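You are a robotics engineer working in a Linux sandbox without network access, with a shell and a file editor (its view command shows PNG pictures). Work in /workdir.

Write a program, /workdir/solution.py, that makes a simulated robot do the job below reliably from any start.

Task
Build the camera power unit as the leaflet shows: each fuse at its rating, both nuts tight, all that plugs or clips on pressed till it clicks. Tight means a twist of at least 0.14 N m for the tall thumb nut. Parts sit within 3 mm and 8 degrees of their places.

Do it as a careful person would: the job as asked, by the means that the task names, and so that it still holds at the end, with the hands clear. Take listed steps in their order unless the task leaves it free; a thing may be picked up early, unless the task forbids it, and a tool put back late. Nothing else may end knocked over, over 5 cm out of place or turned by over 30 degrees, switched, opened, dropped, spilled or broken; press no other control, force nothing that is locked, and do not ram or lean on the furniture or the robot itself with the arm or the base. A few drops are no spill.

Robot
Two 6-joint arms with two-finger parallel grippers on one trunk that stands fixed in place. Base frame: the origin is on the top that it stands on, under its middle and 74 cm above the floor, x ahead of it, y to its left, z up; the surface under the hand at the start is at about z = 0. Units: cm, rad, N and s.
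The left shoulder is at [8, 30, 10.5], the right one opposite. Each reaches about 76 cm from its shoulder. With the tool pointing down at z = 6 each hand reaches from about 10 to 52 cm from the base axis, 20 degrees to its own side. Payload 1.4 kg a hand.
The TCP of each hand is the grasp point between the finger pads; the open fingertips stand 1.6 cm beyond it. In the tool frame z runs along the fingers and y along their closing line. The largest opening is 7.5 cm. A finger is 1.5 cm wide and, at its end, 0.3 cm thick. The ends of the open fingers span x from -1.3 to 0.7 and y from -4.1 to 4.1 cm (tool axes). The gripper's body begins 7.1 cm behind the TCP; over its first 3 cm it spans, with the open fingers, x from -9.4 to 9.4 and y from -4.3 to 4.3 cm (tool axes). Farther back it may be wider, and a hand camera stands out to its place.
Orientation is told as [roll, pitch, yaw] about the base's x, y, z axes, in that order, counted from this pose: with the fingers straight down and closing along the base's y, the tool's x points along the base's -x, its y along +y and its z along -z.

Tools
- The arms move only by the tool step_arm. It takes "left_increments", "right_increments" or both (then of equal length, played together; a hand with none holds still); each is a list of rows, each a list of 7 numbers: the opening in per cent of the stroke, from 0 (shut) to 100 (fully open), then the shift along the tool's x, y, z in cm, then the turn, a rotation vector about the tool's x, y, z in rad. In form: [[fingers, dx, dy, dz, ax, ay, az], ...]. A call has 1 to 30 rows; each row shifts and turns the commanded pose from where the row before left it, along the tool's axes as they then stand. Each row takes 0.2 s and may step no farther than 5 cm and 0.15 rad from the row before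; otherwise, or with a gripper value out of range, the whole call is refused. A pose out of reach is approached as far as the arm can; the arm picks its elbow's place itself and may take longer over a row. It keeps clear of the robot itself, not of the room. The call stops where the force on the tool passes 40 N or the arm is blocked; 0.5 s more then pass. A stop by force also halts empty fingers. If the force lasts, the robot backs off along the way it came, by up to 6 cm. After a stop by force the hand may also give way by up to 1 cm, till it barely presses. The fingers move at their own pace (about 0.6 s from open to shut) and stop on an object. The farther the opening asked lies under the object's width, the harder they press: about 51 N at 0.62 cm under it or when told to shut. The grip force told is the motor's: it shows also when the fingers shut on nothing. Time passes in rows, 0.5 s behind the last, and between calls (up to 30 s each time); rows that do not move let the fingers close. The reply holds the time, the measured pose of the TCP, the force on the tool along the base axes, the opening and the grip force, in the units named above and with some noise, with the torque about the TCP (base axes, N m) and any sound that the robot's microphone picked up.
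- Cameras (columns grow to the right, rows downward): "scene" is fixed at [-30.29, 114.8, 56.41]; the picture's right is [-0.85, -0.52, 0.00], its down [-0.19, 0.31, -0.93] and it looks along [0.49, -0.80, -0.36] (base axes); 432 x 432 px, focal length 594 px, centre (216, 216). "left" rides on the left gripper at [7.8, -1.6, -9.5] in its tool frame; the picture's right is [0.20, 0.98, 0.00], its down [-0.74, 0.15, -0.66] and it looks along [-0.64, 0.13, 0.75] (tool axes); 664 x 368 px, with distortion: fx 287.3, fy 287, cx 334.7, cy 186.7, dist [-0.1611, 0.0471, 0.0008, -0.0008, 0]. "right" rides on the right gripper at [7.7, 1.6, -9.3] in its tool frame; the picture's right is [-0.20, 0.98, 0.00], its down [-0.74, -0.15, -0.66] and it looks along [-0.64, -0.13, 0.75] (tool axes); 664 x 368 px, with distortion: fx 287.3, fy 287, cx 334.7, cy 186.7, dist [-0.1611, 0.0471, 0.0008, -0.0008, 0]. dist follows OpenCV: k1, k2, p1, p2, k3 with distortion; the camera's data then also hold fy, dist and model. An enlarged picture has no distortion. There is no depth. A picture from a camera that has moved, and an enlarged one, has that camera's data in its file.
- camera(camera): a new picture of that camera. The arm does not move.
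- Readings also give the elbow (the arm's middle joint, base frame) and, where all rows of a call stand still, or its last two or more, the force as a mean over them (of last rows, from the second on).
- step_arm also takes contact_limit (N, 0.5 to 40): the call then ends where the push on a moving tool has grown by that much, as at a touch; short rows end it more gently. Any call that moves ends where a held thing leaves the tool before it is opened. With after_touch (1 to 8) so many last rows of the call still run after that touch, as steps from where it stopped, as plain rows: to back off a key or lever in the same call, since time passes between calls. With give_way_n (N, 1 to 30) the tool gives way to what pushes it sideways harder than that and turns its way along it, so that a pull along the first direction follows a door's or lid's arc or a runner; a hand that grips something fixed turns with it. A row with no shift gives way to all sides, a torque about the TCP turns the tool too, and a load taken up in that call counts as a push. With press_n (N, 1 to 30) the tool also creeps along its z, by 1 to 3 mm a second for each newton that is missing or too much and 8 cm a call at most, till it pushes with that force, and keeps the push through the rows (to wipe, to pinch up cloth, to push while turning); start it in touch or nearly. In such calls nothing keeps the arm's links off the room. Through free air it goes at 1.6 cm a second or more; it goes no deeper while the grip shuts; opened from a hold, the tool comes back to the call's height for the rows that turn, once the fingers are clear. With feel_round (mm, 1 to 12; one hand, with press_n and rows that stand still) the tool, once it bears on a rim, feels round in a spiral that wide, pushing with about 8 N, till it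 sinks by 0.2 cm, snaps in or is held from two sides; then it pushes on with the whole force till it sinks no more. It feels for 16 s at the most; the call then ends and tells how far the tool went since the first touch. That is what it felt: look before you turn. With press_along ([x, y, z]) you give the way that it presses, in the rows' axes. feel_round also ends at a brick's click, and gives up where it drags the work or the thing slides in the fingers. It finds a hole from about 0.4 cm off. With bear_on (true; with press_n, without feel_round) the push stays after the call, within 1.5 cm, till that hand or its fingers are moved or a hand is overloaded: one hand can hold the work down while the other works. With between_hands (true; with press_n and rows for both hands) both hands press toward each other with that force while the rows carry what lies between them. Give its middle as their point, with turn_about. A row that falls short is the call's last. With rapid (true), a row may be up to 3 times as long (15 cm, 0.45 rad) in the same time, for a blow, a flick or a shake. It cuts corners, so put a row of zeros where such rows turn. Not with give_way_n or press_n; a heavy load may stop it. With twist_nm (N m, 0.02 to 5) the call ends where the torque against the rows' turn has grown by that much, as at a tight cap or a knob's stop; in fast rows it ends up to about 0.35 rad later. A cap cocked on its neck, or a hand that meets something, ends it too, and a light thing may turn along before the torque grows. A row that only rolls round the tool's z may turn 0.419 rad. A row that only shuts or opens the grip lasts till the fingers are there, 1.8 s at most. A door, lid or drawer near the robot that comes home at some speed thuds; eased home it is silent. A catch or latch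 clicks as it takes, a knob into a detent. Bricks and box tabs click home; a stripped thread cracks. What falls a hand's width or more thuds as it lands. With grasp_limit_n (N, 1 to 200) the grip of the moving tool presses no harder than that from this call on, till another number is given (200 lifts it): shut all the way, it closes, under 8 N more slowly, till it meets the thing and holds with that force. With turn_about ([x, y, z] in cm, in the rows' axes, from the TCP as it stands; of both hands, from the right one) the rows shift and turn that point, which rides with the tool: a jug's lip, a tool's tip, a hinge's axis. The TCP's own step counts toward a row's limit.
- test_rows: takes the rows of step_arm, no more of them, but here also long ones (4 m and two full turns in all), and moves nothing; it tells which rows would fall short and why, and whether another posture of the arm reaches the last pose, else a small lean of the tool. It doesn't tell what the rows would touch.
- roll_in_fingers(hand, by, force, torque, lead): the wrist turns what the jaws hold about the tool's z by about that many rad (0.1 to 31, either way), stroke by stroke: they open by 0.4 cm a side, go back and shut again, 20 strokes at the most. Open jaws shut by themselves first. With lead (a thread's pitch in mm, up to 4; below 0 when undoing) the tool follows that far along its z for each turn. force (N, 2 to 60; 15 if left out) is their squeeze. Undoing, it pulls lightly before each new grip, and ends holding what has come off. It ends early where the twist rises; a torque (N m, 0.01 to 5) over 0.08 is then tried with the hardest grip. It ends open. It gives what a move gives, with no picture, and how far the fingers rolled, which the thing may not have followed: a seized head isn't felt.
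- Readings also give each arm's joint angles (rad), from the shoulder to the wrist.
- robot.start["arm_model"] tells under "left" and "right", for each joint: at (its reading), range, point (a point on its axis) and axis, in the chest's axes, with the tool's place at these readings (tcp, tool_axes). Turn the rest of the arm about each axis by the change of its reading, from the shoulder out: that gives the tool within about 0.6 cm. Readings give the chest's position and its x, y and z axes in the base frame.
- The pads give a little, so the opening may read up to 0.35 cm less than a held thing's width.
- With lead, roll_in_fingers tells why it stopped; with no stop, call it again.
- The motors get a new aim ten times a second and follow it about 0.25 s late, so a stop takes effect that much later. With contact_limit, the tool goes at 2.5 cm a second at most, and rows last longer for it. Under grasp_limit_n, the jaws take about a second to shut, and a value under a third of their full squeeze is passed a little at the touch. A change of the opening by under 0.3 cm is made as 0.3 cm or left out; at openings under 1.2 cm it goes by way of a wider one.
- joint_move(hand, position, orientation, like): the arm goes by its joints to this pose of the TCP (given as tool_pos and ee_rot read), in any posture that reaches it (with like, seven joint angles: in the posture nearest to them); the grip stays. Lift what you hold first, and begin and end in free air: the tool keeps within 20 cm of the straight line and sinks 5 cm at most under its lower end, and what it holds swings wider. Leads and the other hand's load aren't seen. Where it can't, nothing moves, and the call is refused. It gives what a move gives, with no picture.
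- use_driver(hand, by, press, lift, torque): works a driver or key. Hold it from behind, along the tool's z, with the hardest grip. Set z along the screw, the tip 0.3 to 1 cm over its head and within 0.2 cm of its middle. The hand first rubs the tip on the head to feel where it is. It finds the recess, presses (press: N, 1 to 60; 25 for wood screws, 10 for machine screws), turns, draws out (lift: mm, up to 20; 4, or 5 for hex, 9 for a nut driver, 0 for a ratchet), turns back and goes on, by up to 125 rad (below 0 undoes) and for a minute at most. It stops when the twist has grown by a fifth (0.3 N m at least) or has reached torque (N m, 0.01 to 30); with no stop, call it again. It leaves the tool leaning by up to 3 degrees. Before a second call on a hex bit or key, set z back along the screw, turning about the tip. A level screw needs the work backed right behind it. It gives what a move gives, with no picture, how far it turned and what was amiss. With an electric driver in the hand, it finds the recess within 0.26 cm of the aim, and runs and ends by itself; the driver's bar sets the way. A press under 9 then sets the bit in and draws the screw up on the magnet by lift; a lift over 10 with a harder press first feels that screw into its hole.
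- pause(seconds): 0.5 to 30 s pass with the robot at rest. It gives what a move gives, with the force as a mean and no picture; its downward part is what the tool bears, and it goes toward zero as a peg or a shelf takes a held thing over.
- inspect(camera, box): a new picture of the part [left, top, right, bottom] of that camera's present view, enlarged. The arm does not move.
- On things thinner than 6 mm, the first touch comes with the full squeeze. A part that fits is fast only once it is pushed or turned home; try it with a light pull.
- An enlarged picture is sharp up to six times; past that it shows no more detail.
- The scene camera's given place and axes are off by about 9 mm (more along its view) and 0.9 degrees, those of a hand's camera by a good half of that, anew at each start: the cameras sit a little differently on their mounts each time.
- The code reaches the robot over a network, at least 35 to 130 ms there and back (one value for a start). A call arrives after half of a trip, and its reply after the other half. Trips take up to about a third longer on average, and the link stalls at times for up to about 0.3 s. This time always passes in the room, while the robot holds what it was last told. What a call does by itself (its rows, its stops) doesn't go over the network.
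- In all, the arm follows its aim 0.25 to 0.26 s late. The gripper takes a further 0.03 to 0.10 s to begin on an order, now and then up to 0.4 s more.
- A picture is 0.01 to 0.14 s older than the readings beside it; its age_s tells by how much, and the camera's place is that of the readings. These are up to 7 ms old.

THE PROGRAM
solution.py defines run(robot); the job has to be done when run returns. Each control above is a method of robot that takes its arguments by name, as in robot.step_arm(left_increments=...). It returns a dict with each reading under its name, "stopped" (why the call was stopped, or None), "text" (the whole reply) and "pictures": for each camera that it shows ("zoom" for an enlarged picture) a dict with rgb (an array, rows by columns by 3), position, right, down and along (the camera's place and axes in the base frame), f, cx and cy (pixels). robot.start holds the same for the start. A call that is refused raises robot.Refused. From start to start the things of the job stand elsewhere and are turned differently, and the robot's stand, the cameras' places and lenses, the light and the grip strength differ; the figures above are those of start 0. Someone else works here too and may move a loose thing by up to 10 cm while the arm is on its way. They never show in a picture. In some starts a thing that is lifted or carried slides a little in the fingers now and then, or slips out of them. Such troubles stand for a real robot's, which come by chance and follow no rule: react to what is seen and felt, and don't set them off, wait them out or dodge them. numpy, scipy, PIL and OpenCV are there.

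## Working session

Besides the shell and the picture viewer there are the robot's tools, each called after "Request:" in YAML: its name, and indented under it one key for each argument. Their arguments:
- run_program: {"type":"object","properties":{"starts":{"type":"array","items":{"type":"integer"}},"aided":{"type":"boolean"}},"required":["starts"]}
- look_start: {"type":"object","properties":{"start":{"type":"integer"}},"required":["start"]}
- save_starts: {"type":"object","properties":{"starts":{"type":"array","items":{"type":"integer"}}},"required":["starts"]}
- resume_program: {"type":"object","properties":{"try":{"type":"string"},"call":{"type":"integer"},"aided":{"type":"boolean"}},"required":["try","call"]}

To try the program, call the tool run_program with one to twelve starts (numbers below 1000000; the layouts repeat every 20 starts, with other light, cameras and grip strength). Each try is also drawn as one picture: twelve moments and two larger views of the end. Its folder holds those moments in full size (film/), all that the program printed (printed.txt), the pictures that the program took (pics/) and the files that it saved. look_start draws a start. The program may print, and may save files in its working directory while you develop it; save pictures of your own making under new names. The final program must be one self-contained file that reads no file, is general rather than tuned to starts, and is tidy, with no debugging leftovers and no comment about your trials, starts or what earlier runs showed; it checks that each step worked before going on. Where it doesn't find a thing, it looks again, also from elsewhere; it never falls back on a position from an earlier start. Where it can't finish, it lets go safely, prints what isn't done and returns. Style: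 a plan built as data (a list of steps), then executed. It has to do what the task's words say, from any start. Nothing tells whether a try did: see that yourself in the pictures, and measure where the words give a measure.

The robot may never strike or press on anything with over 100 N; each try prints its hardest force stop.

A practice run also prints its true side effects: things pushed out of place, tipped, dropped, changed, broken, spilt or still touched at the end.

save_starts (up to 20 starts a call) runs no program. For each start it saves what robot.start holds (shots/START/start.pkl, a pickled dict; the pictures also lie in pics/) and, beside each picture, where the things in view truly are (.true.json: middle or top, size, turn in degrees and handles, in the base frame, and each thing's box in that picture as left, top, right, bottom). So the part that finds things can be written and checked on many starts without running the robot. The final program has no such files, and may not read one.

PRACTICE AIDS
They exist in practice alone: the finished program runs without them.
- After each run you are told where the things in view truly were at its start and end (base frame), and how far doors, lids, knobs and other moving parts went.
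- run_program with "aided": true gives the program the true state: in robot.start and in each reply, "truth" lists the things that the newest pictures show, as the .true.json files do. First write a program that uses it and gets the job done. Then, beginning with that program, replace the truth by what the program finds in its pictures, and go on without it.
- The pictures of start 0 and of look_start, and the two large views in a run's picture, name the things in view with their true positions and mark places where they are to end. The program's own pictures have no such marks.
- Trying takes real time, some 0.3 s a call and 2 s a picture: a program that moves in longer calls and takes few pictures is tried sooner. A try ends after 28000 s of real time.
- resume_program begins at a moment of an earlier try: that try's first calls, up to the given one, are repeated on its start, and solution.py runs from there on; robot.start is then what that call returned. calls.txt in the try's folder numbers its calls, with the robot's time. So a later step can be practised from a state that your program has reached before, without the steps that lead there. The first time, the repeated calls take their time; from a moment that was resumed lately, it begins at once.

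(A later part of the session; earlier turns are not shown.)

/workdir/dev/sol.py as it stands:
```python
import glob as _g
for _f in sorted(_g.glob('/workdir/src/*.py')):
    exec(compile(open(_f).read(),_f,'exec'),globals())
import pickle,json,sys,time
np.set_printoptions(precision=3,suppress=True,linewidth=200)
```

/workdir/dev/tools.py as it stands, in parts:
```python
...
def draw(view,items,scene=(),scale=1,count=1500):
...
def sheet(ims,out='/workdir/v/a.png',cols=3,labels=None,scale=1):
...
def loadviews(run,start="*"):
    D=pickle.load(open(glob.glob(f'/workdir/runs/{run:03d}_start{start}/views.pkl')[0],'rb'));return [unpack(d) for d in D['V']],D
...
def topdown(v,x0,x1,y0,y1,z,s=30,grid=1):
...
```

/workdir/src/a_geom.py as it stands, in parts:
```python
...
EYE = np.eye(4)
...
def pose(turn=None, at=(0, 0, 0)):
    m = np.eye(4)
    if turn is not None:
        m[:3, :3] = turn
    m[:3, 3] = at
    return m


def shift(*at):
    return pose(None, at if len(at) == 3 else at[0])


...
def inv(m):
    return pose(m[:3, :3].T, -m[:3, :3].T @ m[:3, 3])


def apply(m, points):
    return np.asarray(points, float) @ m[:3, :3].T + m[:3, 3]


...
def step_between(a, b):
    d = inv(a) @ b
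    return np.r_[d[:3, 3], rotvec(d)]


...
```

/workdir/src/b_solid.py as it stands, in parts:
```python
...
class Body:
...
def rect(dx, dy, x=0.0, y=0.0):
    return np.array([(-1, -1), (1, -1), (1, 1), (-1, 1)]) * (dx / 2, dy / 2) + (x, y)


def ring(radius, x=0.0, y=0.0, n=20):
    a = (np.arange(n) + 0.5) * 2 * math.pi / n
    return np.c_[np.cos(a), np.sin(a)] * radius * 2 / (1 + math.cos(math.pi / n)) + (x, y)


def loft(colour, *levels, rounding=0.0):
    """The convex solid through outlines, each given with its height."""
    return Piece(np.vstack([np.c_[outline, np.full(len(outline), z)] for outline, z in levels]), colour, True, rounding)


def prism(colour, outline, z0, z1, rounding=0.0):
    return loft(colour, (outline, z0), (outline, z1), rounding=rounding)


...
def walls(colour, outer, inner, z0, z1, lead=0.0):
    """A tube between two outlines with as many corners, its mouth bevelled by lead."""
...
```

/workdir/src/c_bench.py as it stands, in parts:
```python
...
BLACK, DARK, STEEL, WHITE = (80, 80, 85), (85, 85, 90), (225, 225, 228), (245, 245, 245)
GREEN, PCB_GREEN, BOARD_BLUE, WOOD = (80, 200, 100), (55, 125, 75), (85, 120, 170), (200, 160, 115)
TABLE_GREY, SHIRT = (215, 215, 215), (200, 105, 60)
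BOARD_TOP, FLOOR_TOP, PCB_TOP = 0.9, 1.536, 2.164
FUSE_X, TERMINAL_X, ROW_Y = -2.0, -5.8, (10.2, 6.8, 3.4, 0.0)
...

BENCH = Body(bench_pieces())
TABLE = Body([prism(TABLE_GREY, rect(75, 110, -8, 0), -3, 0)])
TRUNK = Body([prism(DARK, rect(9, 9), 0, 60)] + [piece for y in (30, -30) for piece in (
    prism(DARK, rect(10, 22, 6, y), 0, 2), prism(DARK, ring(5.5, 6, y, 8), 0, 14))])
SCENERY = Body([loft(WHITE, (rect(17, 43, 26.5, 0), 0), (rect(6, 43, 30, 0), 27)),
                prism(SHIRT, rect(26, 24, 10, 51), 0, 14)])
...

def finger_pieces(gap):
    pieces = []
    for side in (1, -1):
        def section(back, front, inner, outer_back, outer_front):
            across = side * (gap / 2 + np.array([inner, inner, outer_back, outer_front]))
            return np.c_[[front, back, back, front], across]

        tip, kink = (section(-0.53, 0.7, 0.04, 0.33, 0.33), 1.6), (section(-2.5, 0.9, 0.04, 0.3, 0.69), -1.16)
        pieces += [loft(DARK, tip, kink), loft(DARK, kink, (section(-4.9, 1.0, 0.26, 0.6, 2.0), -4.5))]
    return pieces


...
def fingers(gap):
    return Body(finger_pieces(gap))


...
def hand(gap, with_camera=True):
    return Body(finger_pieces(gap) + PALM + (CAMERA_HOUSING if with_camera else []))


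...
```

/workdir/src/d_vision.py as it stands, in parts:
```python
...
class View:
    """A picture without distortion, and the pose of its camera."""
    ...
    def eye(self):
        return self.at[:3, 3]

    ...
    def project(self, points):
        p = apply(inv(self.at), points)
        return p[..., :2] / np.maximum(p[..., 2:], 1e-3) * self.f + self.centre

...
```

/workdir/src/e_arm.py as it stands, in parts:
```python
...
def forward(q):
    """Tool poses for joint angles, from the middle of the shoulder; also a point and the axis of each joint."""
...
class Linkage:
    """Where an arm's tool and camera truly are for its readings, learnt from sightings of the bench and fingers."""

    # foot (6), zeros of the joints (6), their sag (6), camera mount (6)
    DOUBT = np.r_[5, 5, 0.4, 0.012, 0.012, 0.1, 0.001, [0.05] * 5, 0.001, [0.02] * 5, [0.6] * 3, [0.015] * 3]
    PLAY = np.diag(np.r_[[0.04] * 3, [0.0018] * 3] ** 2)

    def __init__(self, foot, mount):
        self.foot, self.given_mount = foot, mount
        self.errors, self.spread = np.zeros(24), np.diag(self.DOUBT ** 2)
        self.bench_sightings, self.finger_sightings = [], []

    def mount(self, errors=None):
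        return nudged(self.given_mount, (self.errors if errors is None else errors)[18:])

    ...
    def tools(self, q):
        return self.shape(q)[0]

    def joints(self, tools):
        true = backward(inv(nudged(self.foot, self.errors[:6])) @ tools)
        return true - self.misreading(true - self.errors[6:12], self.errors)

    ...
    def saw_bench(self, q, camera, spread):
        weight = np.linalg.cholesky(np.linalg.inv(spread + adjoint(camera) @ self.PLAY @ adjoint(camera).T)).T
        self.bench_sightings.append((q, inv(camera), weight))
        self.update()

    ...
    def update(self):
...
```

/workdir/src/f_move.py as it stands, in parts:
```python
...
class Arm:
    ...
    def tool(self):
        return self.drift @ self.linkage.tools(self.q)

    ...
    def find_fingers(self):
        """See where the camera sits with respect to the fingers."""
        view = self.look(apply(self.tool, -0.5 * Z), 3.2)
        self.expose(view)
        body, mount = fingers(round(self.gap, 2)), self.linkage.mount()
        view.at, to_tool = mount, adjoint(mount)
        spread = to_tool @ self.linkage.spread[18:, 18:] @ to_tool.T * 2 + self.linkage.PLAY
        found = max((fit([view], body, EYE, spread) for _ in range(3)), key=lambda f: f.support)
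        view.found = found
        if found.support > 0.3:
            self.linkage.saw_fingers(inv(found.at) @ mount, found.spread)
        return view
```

View /workdir/v/a.png

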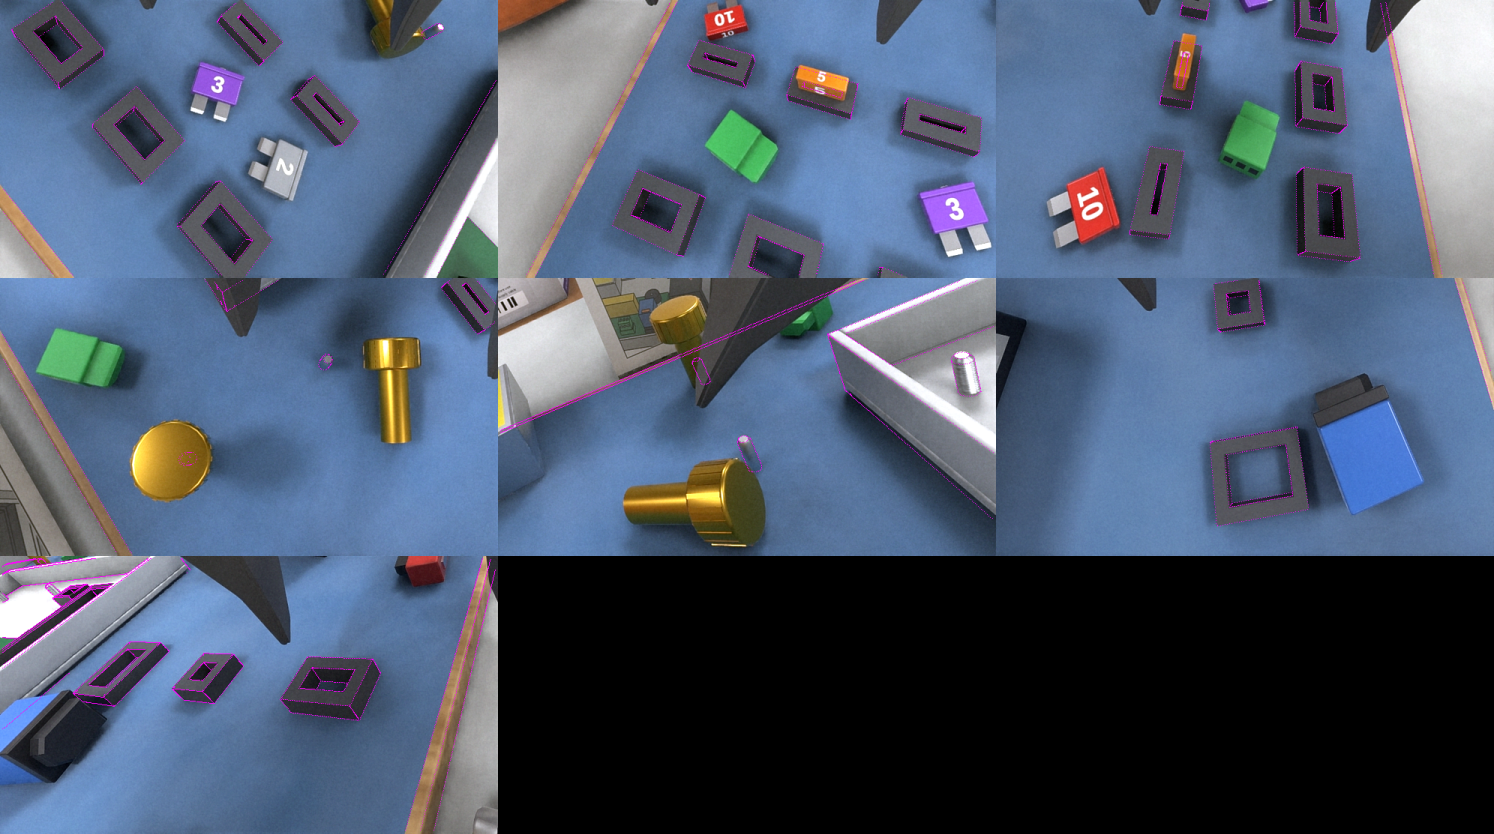

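```bash
cd /workdir; python3 - <<'E'
s=open('src/c_bench.py').read()
a=s.index("BOARD_TOP, FLOOR_TOP");b=s.index("BENCH = Body")
s=s[:a]+'''BOARD_TOP, FLOOR_TOP, PCB_TOP, WALL_TOP = 0.9, 1.5, 2.1, 3.3
FUSE_X, TERMINAL_X, ROW_Y = -2.0, -5.8, (10.2, 6.8, 3.4, 0.0)
STUDS, STUD_TOP = ((5.8, 10.8), (5.8, 0.6)), 2.7
HOLDER_Y = (18.5, 23.0, 27.5, 32.0)


def socket(colour, x, y, outer, inner, z0, z1, lead=0.09):
    return walls(colour, rect(*outer, x, y), rect(*inner, x, y), z0, z1, lead)


def stud(x, y, radius, z0, z1):
    foot, tip = ring(radius, x, y, 12), ring(radius - 0.08, x, y, 12)
    return loft((200, 200, 205), (foot, z0), (foot, z1 - 0.12), (tip, z1))


def bench_pieces():
    """The chassis with its sockets, on the job board with the holders for the parts."""
    pieces = [prism(STEEL, outline, BOARD_TOP, WALL_TOP - 0.01, 0.06) for side in (1, -1)
              for outline in (rect(0.395, 25.99, side * 8.3), rect(16.99, 0.395, 0, side * 12.8))]
    pieces += [prism(STEEL, rect(16.2, 25.2), BOARD_TOP, FLOOR_TOP),
               prism(PCB_GREEN, rect(8.39, 17.61, -3.795, 3.3), FLOOR_TOP, PCB_TOP + 0.01)]
    for y in ROW_Y:
        pieces += socket(BLACK, FUSE_X, y, (0.807, 2.147), (0.2, 1.545), PCB_TOP, 3.293)
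        pieces += socket(GREEN, TERMINAL_X, y, (1.267, 1.989), (0.86, 1.58), PCB_TOP, 3.0)
    pieces += socket(BLACK, -5.5, -3.8, (2.884, 2.286), (2.28, 1.68), PCB_TOP, 2.897)
    pieces += socket(BLACK, 5.0, -4.0, (1.485, 2.483), (0.88, 1.88), FLOOR_TOP, 2.393)
    pieces += socket(BLACK, 0.0, -9.4, (10.633, 5.232), (9.86, 4.46), FLOOR_TOP, 2.495)
    pieces += walls(WHITE, ring(0.806, -1.4, -3.8, 14), ring(0.434, -1.4, -3.8, 14), PCB_TOP, 2.895, 0.09)
    pieces += [stud(x, y, 0.247, FLOOR_TOP, STUD_TOP) for x, y in STUDS]
    pieces += [prism(WOOD, rect(26.97, 71.98, 2.5), 0, BOARD_TOP, 0.1),
               prism(BOARD_BLUE, rect(26.18, 71.19, 2.5), 0.8, BOARD_TOP + 0.02)]
    holders = [(x, y, size, top) for y in HOLDER_Y
               for x, size, top in ((-0.5, (1.246, 2.593), 1.635), (-6.5, (1.909, 2.626), 1.793))]
    holders += [(-1, -18.5, (3.338, 2.728), 1.585), (-1, -25, (1.925, 1.925), 1.695), (-1, -31.5, (1.922, 2.921), 1.695)]
    for x, y, size, top in holders:
        pieces += socket(BLACK, x, y, size, np.subtract(size, 1.01), BOARD_TOP, top, 0.001)
    return pieces + [stud(x, 17, 0.215, BOARD_TOP, 2.1) for x in (6.5, 12.5)]


'''+s[b:]
open('src/c_bench.py','w').write(s)
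E
cat > dev/armfit.py <<'E'
from tools import *
P,O=pickle.load(open('bench.pkl','rb'))
for run,st in((12,7),(11,4)):
  V,D=loadviews(run,st)
  for side in('left','right'):
    l=D['link'][side];L=Linkage(l['foot'],l['given_mount']);L.errors=l['errors']
    S=[(q,cam,i) for r,i,s,t,q,cam in O if r==run and s==side and t!='holder']
    for q,cam,i in S: L.saw_bench(q,cam,np.eye(6)*1e-9)
    E=np.array([step_between(L.tools(q),cam@inv(L.mount())) for q,cam,i in S])*[1,1,1,57,57,57]
    print(run,side,len(S),E.std(0));print(L.errors)
    if run==12:
      for (q,cam,i),e in zip(S,E):
        qt=L.joints(cam@inv(L.mount()));tools,pts,ax=forward(q);lev=np.cross(ax,tools[:3,3]-pts)[:,2]/-30
        print(i,q.round(2),np.degrees(qt-q).round(2),e[:3].round(2))
E
cd dev; python3 armfit.py
```

```text
12 left 22 [0.065 0.051 0.041 0.113 0.163 0.217]
[-1.538 -0.139  0.085 -0.001 -0.018  0.025  0.    -0.001  0.015 -0.027 -0.     0.036  0.     0.009 -0.006  0.018  0.015  0.003  0.373 -0.015 -0.929 -0.006 -0.002 -0.001]
0 [-0.77 -0.04  1.67  1.41  0.01 -0.17] [ 0.06  0.1  -0.1   0.25 -0.03 -0.04] [ 0.05  0.02 -0.01]
2 [-0.16  0.26  1.74  1.43 -0.55 -1.2 ] [-0.14  0.15 -0.19  0.04 -0.    0.07] [ 0.04 -0.06  0.03]
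3 [ 0.05  0.35  2.08  0.65 -1.17 -0.38] [-0.12 -0.05 -0.03  0.03 -0.   -0.09] [ 0.04 -0.05  0.04]
4 [ 0.11 -0.25  2.47  0.34 -0.91 -1.5 ] [ 0.13 -0.13 -0.03  0.26 -0.01  0.16] [-0.01  0.01 -0.07]
5 [-0.41 -0.58  2.8   0.03 -0.23 -1.87] [ 0.01 -0.24  0.11 -0.04  0.09  0.1 ] [-0.01 -0.01 -0.04]
7 [-0.94 -0.43  2.33  0.35  0.24 -1.12] [ 0.05 -0.06  0.03 -0.07  0.04 -0.08] [-0.05 -0.02 -0.01]
8 [-1.19 -0.24  2.31  0.52  0.63  0.9 ] [-0.11  0.07  0.06 -0.04  0.29 -0.16] [ 0.02 -0.03  0.  ]
18 [ 0.27 -0.11  1.83  1.26 -0.23 -0.5 ] [ 0.14 -0.02  0.09  0.08  0.01  0.15] [0.02 0.1  0.01]
20 [ 0.22  0.13  1.9   1.43 -0.6  -0.48] [-0.13  0.06 -0.09 -0.1   0.01 -0.05] [-0.03 -0.06  0.03]
21 [ 0.19  0.16  1.7   1.03 -0.19  0.03] [ 0.09 -0.21  0.26 -0.11 -0.   -0.  ] [ 0.07  0.05 -0.02]
22 [ 0.13  0.26  1.8   1.13 -0.37 -0.42] [ 0.13 -0.   -0.06 -0.03  0.06 -0.  ] [-0.08  0.04 -0.04]
24 [-0.21  0.41  1.6   1.38  0.41 -1.94] [-0.01  0.12 -0.17  0.01 -0.04 -0.11] [ 0.03 -0.07 -0.02]
26 [ 0.04  0.48  1.47  1.35  0.11 -0.15] [-0.13  0.03 -0.06 -0.06  0.08 -0.01] [-0.05 -0.06 -0.01]
28 [-0.12  0.26  1.78  1.35 -0.04  1.55] [-0.08  0.19 -0.18 -0.1  -0.09 -0.  ] [-0.06  0.13  0.02]
30 [-0.54  0.46  1.6   1.24  0.41  1.85] [ 0.16  0.24 -0.23  0.14 -0.16 -0.1 ] [0.04 0.01 0.1 ]
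32 [-0.42  0.3   1.77  0.76  0.59 -0.06] [ 0.06  0.78 -1.21  1.07 -0.43  0.62] [-0.15 -0.05  0.03]
34 [-0.77  0.36  1.74  0.78  0.58  1.15] [ 0.08  0.02 -0.01  0.02  0.04 -0.06] [ 0.06 -0.    0.03]
36 [-0.54  0.39  1.61  0.88  0.65 -1.57] [-0.17 -0.11  0.11  0.02  0.03 -0.01] [ 0.08  0.02 -0.09]
38 [-0.61  0.36  1.61  0.88  0.15 -1.86] [ 0.04 -0.03  0.01  0.05  0.04 -0.03] [-0.05  0.   -0.01]
40 [-0.57  0.52  1.4   0.94 -0.64  1.68] [-0.21 -0.12  0.15 -0.11 -0.02 -0.09] [-0.17 -0.02  0.08]
42 [-1.1   0.48  1.37  1.21  0.17  1.46] [ 0.04  0.03 -0.04  0.11 -0.04 -0.06] [ 0.02 -0.04  0.01]
44 [-1.19  0.6   1.37  1.    0.49 -0.09] [ 0.05 -0.    0.    0.13  0.12 -0.02] [0.05 0.07 0.01]
12 right 18 [0.062 0.05  0.037 0.068 0.091 0.093]
[ 0.189  2.161 -0.172  0.001 -0.018  0.03   0.     0.003  0.006 -0.    -0.02   0.039  0.     0.007  0.002  0.007  0.014 -0.004 -0.489 -0.013 -0.349  0.003  0.001  0.01 ]
1 [ 0.87 -0.06  1.69  1.42 -0.05  0.56] [-0.12  0.07 -0.1   0.09  0.11 -0.09] [-0.02 -0.02 -0.02]
10 [0.35 0.32 1.67 1.07 0.56 0.33] [-0.12 -0.09  0.11 -0.01  0.01  0.  ] [ 0.   -0.06 -0.04]
11 [ 0.95  0.29  1.62  1.08 -0.26  1.32] [ 0.01  0.04 -0.07  0.08  0.08  0.04] [ 0.03  0.01 -0.02]
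12 [ 1.4   0.52  1.39  1.13 -0.78 -0.2 ] [-0.13 -0.09  0.16 -0.15  0.06 -0.14] [ 0.04 -0.04  0.07]
13 [ 1.01  0.2   1.76  0.86 -0.   -0.98] [ 0.17 -0.05  0.09 -0.03 -0.06  0.04] [-0.06  0.07  0.  ]
15 [ 0.91  0.52  1.12  1.35  0.37 -0.69] [ 0.18 -0.15  0.3  -0.21 -0.1  -0.01] [-0.02  0.09  0.06]
16 [0.55 0.88 0.85 1.35 0.86 0.7 ] [ 0.04 -0.07  0.22 -0.19  0.06 -0.06] [ 0.01 -0.01  0.05]
71 [-0.14 -0.28  2.    1.14  0.32  0.86] [-0.43  0.01  0.01  0.12  0.36 -0.47] [-0.06 -0.07 -0.06]
72 [-0.   -0.25  2.16  1.21  0.59  1.04] [-0.06  0.08 -0.07 -0.05  0.    0.  ] [-0.04  0.05 -0.01]
73 [-0.28 -0.14  2.09  0.94  0.33  1.68] [ 0.17 -0.02  0.02  0.01 -0.05  0.14] [ 0.07 -0.04  0.02]
76 [ 0.54 -0.03  2.13  0.92 -0.45  1.33] [ 0.1  -0.    0.02  0.   -0.05  0.19] [ 0.03  0.02 -0.01]
80 [-0.17  0.28  1.86  0.92  0.41 -0.68] [ 0.22  0.06 -0.04  0.07 -0.04  0.09] [-0.03  0.1   0.05]
82 [0.39 0.54 1.56 0.61 0.49 1.43] [-0.1   0.07 -0.15  0.22 -0.03 -0.12] [-0.09 -0.   -0.03]
84 [ 0.93  0.52  1.4   0.77 -0.59  1.69] [-0.05  0.02 -0.02  0.   -0.03  0.07] [-0.04  0.01  0.03]
86 [0.45 0.52 1.3  0.98 0.12 1.52] [ 0.26 -0.03 -0.01  0.03 -0.13  0.08] [ 0.19 -0.01 -0.01]
88 [0.43 0.38 1.66 0.68 0.19 0.37] [-0.03 -0.2   0.25 -0.17 -0.21  0.07] [-0.01 -0.07 -0.04]
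90 [0.57 0.42 1.55 0.9  0.31 1.02] [-0.01 -0.06  0.02 -0.   -0.08  0.05] [-0.02 -0.   -0.03]
92 [ 0.69  0.3   1.71  0.7   0.41 -0.72] [-0.11 -0.02  0.07 -0.02 -0.02  0.  ] [ 0.07 -0.05 -0.02]
11 left 9 [0.145 0.154 0.264 0.28  0.124 0.09 ]
[-3.708 -1.73   0.172 -0.002 -0.006  0.103  0.    -0.012  0.009 -0.031  0.027  0.092  0.     0.01  -0.     0.009  0.012 -0.001  0.429 -0.278 -1.276 -0.002 -0.     0.007]
11 right 10 [0.036 0.057 0.024 0.055 0.045 0.104]
[-2.42   0.928 -0.395 -0.001 -0.01  -0.013 -0.    -0.005 -0.001 -0.027 -0.057  0.004  0.     0.007 -0.003  0.013  0.015 -0.011  0.092 -0.128  0.398  0.001  0.004  0.003]
```

```bash
cd /workdir/dev; rm -f ../v/*.png; cat > /tmp/t.py <<'E'
import sys;sys.path.insert(0,'/workdir/dev')
from tools import *
V,D=loadviews(12,7)
H=[v for v in V if v.tag=='hand'];print(len(H),[v.side for v in H])
for v in H: print(apply(inv(v.tool),v.eye))
ims=[]
for v in H:
    im=draw(v,[(hand(7.5),v.tool)],count=3000)
    ims.append(im)
sheet(ims[:12],cols=3,scale=0.9,labels=range(12))
E
python3 /tmp/t.py
```

```text
16 ['right', 'right', 'right', 'right', 'right', 'right', 'right', 'right', 'left', 'left', 'left', 'left', 'left', 'left', 'left', 'left']
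[-25.528  -4.648  -2.177]
[-17.411 -20.437 -14.753]
[-3.189 27.736 -5.63 ]
[-22.389  12.41  -11.243]
[ -0.58  -24.579  -7.517]
[ 17.636 -14.31  -10.755]
[-23.683  -8.343 -19.898]
[ -0.189 -19.674 -24.005]
[-26.049   1.135  -5.506]
[-15.047  21.473 -11.573]
[ 3.598 26.567 -7.13 ]
[ 13.275  15.136 -19.718]
[ -4.293 -24.182 -10.357]
[-23.475 -13.966  -8.456]
[ -0.997  22.513 -23.213]
[-20.877  12.187 -20.13 ]
```

View /workdir/v/a.png

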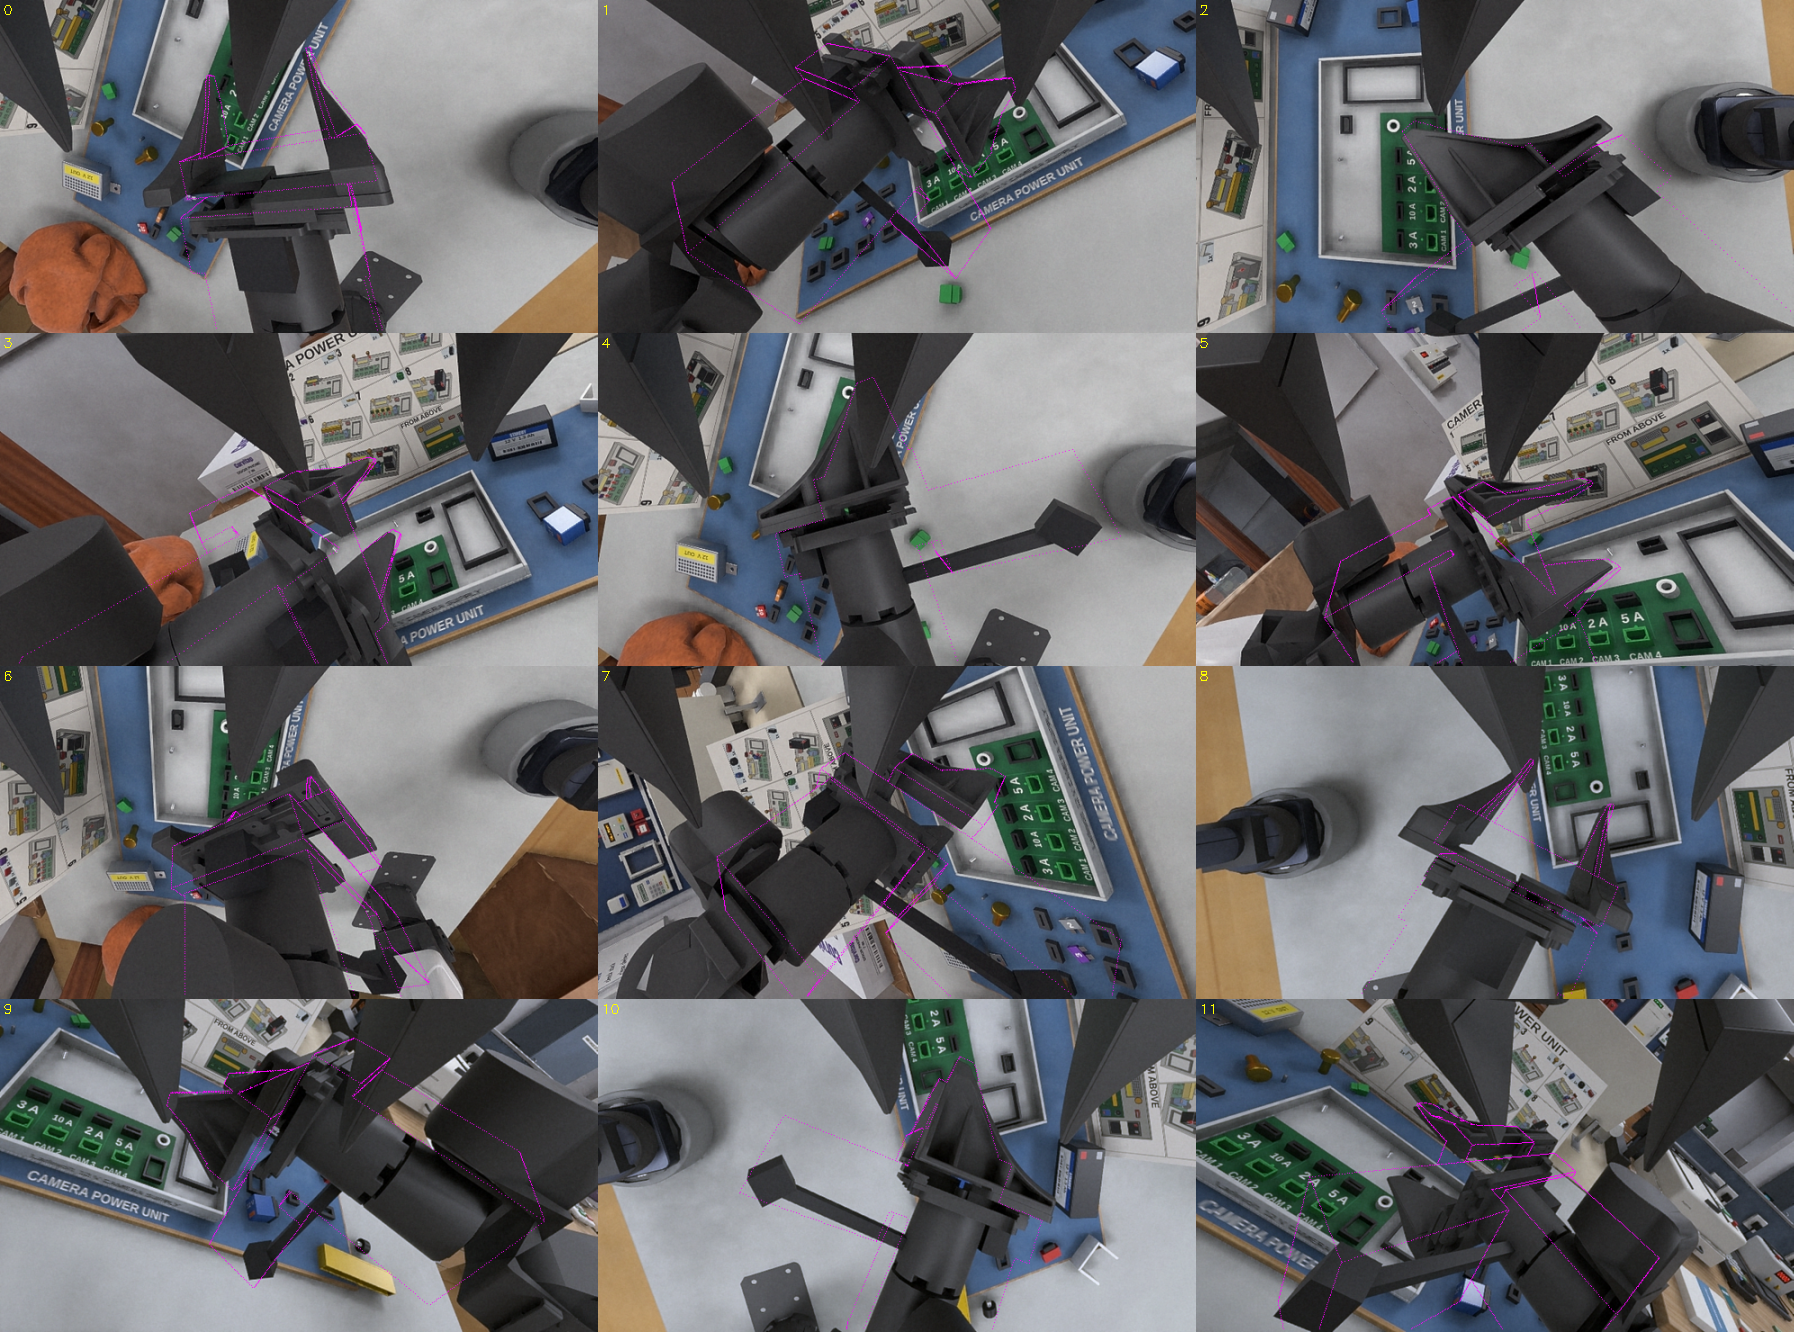

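```bash
cd /workdir/dev; rm -f ../v/*.png; cat > /tmp/t.py <<'E'
import sys;sys.path.insert(0,'/workdir/dev')
from tools import *
V,D=loadviews(12,7)
H=[v for v in V if v.tag=='hand']
def plane(v,axis,level):
    w=View.__new__(View);w.__dict__.update(v.__dict__);w.rgb=255*(np.clip(v.rgb,0,255)/255)**0.6
    # new frame: x=tool z, y=in-plane axis, z=normal
    M=pose(np.c_[Z,X,Y]) if axis==1 else pose(np.c_[Z,Y,-X])
    w.at=inv(v.tool@M)@v.at
    return topdown(w,-19,3,-11,11,level if axis==1 else -level,24,1)
sheet([plane(H[10],1,4.5),plane(H[10],1,1.6),plane(H[12],1,-4.5),plane(H[2],1,4.5),plane(H[8],0,-9),plane(H[0],0,-4.4)],cols=3)
E
python3 /tmp/t.py
```

```text
(no output)
```

View /workdir/v/a.png

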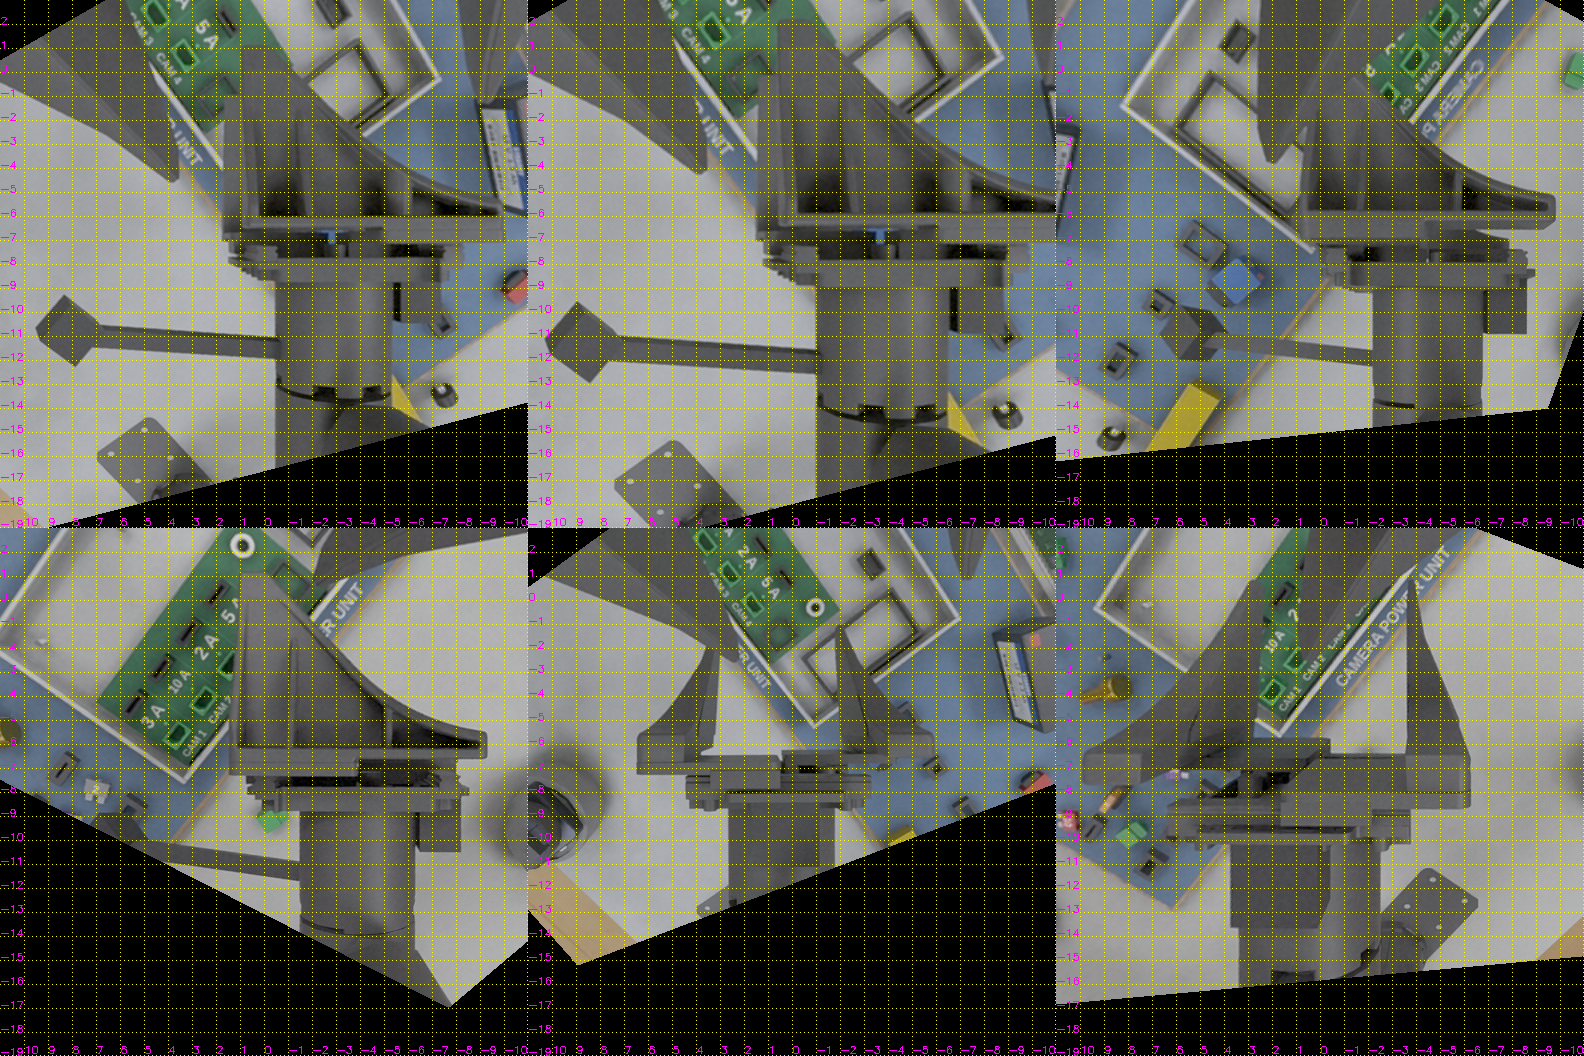

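```bash
cd /workdir; python3 - <<'E'
s=open('src/c_bench.py').read()
a=s.index("def finger_pieces");
s=s[:a]+'''# height, back, front, inner face, outer face at the back and at the front
FINGER = ((1.6, -0.53, 0.7, 0.04, 0.33, 0.33), (-1.16, -2.5, 0.9, 0.04, 0.3, 0.69), (-4.5, -4.9, 1.0, 0.26, 0.6, 2.0),
          (-5.6, -9.6, 1.0, 0.3, 2.6, 2.5), (-6.9, -9.6, 1.0, 0.3, 2.6, 2.6))
PALM = [prism(DARK, rect(10.2, 8.6, -4.3), -9.2, -6.6), prism(DARK, ring(2.9, -4.4, 0, 8), -19.5, -9.2),
        prism(DARK, rect(2.2, 4, -8), -11.6, -9.2)]
CAMERA_MOUNT = [loft(DARK, (rect(0.8, 6, 8.4), -12.6), (rect(3.4, 6, 8.4), -10.8), (rect(0.8, 6, 8.4), -9.1)),
                prism(DARK, rect(9, 3, 3), -12.6, -10.6)]


def finger_pieces(gap, sections=FINGER):
    def level(side, z, back, front, inner, outer_back, outer_front):
        return np.c_[[front, back, back, front], side * (gap / 2 + np.array([inner, inner, outer_back, outer_front]))], z

    return [loft(DARK, level(side, *a), level(side, *b)) for side in (1, -1) for a, b in zip(sections, sections[1:])]


@functools.lru_cache(None)
def hand(gap, with_camera=True):
    return Body(finger_pieces(gap) + PALM + (CAMERA_MOUNT if with_camera else []))


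PALM_POINTS = Body(PALM + CAMERA_MOUNT).outline(1.5)
FINGER_POINTS = np.vstack([Body(finger_pieces(2.0, FINGER[:2])).outline(0.45), Body(finger_pieces(2.0, FINGER[1:])).outline(1.0)])
HAND_LEVELS = np.r_[np.digitize(-FINGER_POINTS[:, 2], [-0.3, 1.3, 3]) + 1, np.full(len(PALM_POINTS), 5)]


def hand_points(gap):
    return np.vstack([FINGER_POINTS + np.sign(FINGER_POINTS[:, 1:2]) * Y * (gap / 2 - 1), PALM_POINTS])
'''
open('src/c_bench.py','w').write(s)
s=open('src/f_move.py').read()
s=s.replace("fingers(round(self.gap, 2))","Body(finger_pieces(self.gap, FINGER[:3]))")
open('src/f_move.py','w').write(s)
s=open('src/e_arm.py').read()
s=s.replace("np.r_[[0.04] * 3, [0.0018] * 3]","np.r_[[0.055] * 3, [0.002] * 3]")
open('src/e_arm.py','w').write(s)
E
cd dev; rm -f ../v/*.png; cat > /tmp/t.py <<'E'
import sys;sys.path.insert(0,'/workdir/dev')
from tools import *
V,D=loadviews(12,7);print(len(FINGER_POINTS),len(PALM_POINTS))
H=[v for v in V if v.tag=='hand']
base=shift(-36.5,-3,0)
def bright(v):
    v.rgb=255*(np.clip(v.rgb,0,255)/255)**0.7;return v
def draw2(v,items):
    im=np.clip(v.rgb,0,255).astype('u1').copy()
    for b,at in items:
        for e in apply(at,b.ends):
            p=np.linspace(*e,30);z=apply(inv(v.at),p)[:,2];p=v.project(p[z>3])
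            if len(p)>1: cv2.polylines(im,[np.int32(p)],False,(255,0,255))
    return im[::-1,::-1].copy()
sheet([draw2(V[i],[(SCENERY,EYE),(TRUNK,base)]) for i in (0,1,18,21,24,26,28,30)]+[draw2(H[i],[(SCENERY,EYE),(TRUNK,base)]) for i in(0,2,4,8)],cols=3,scale=0.7)
E
python3 /tmp/t.py
```

```text
342 236
```

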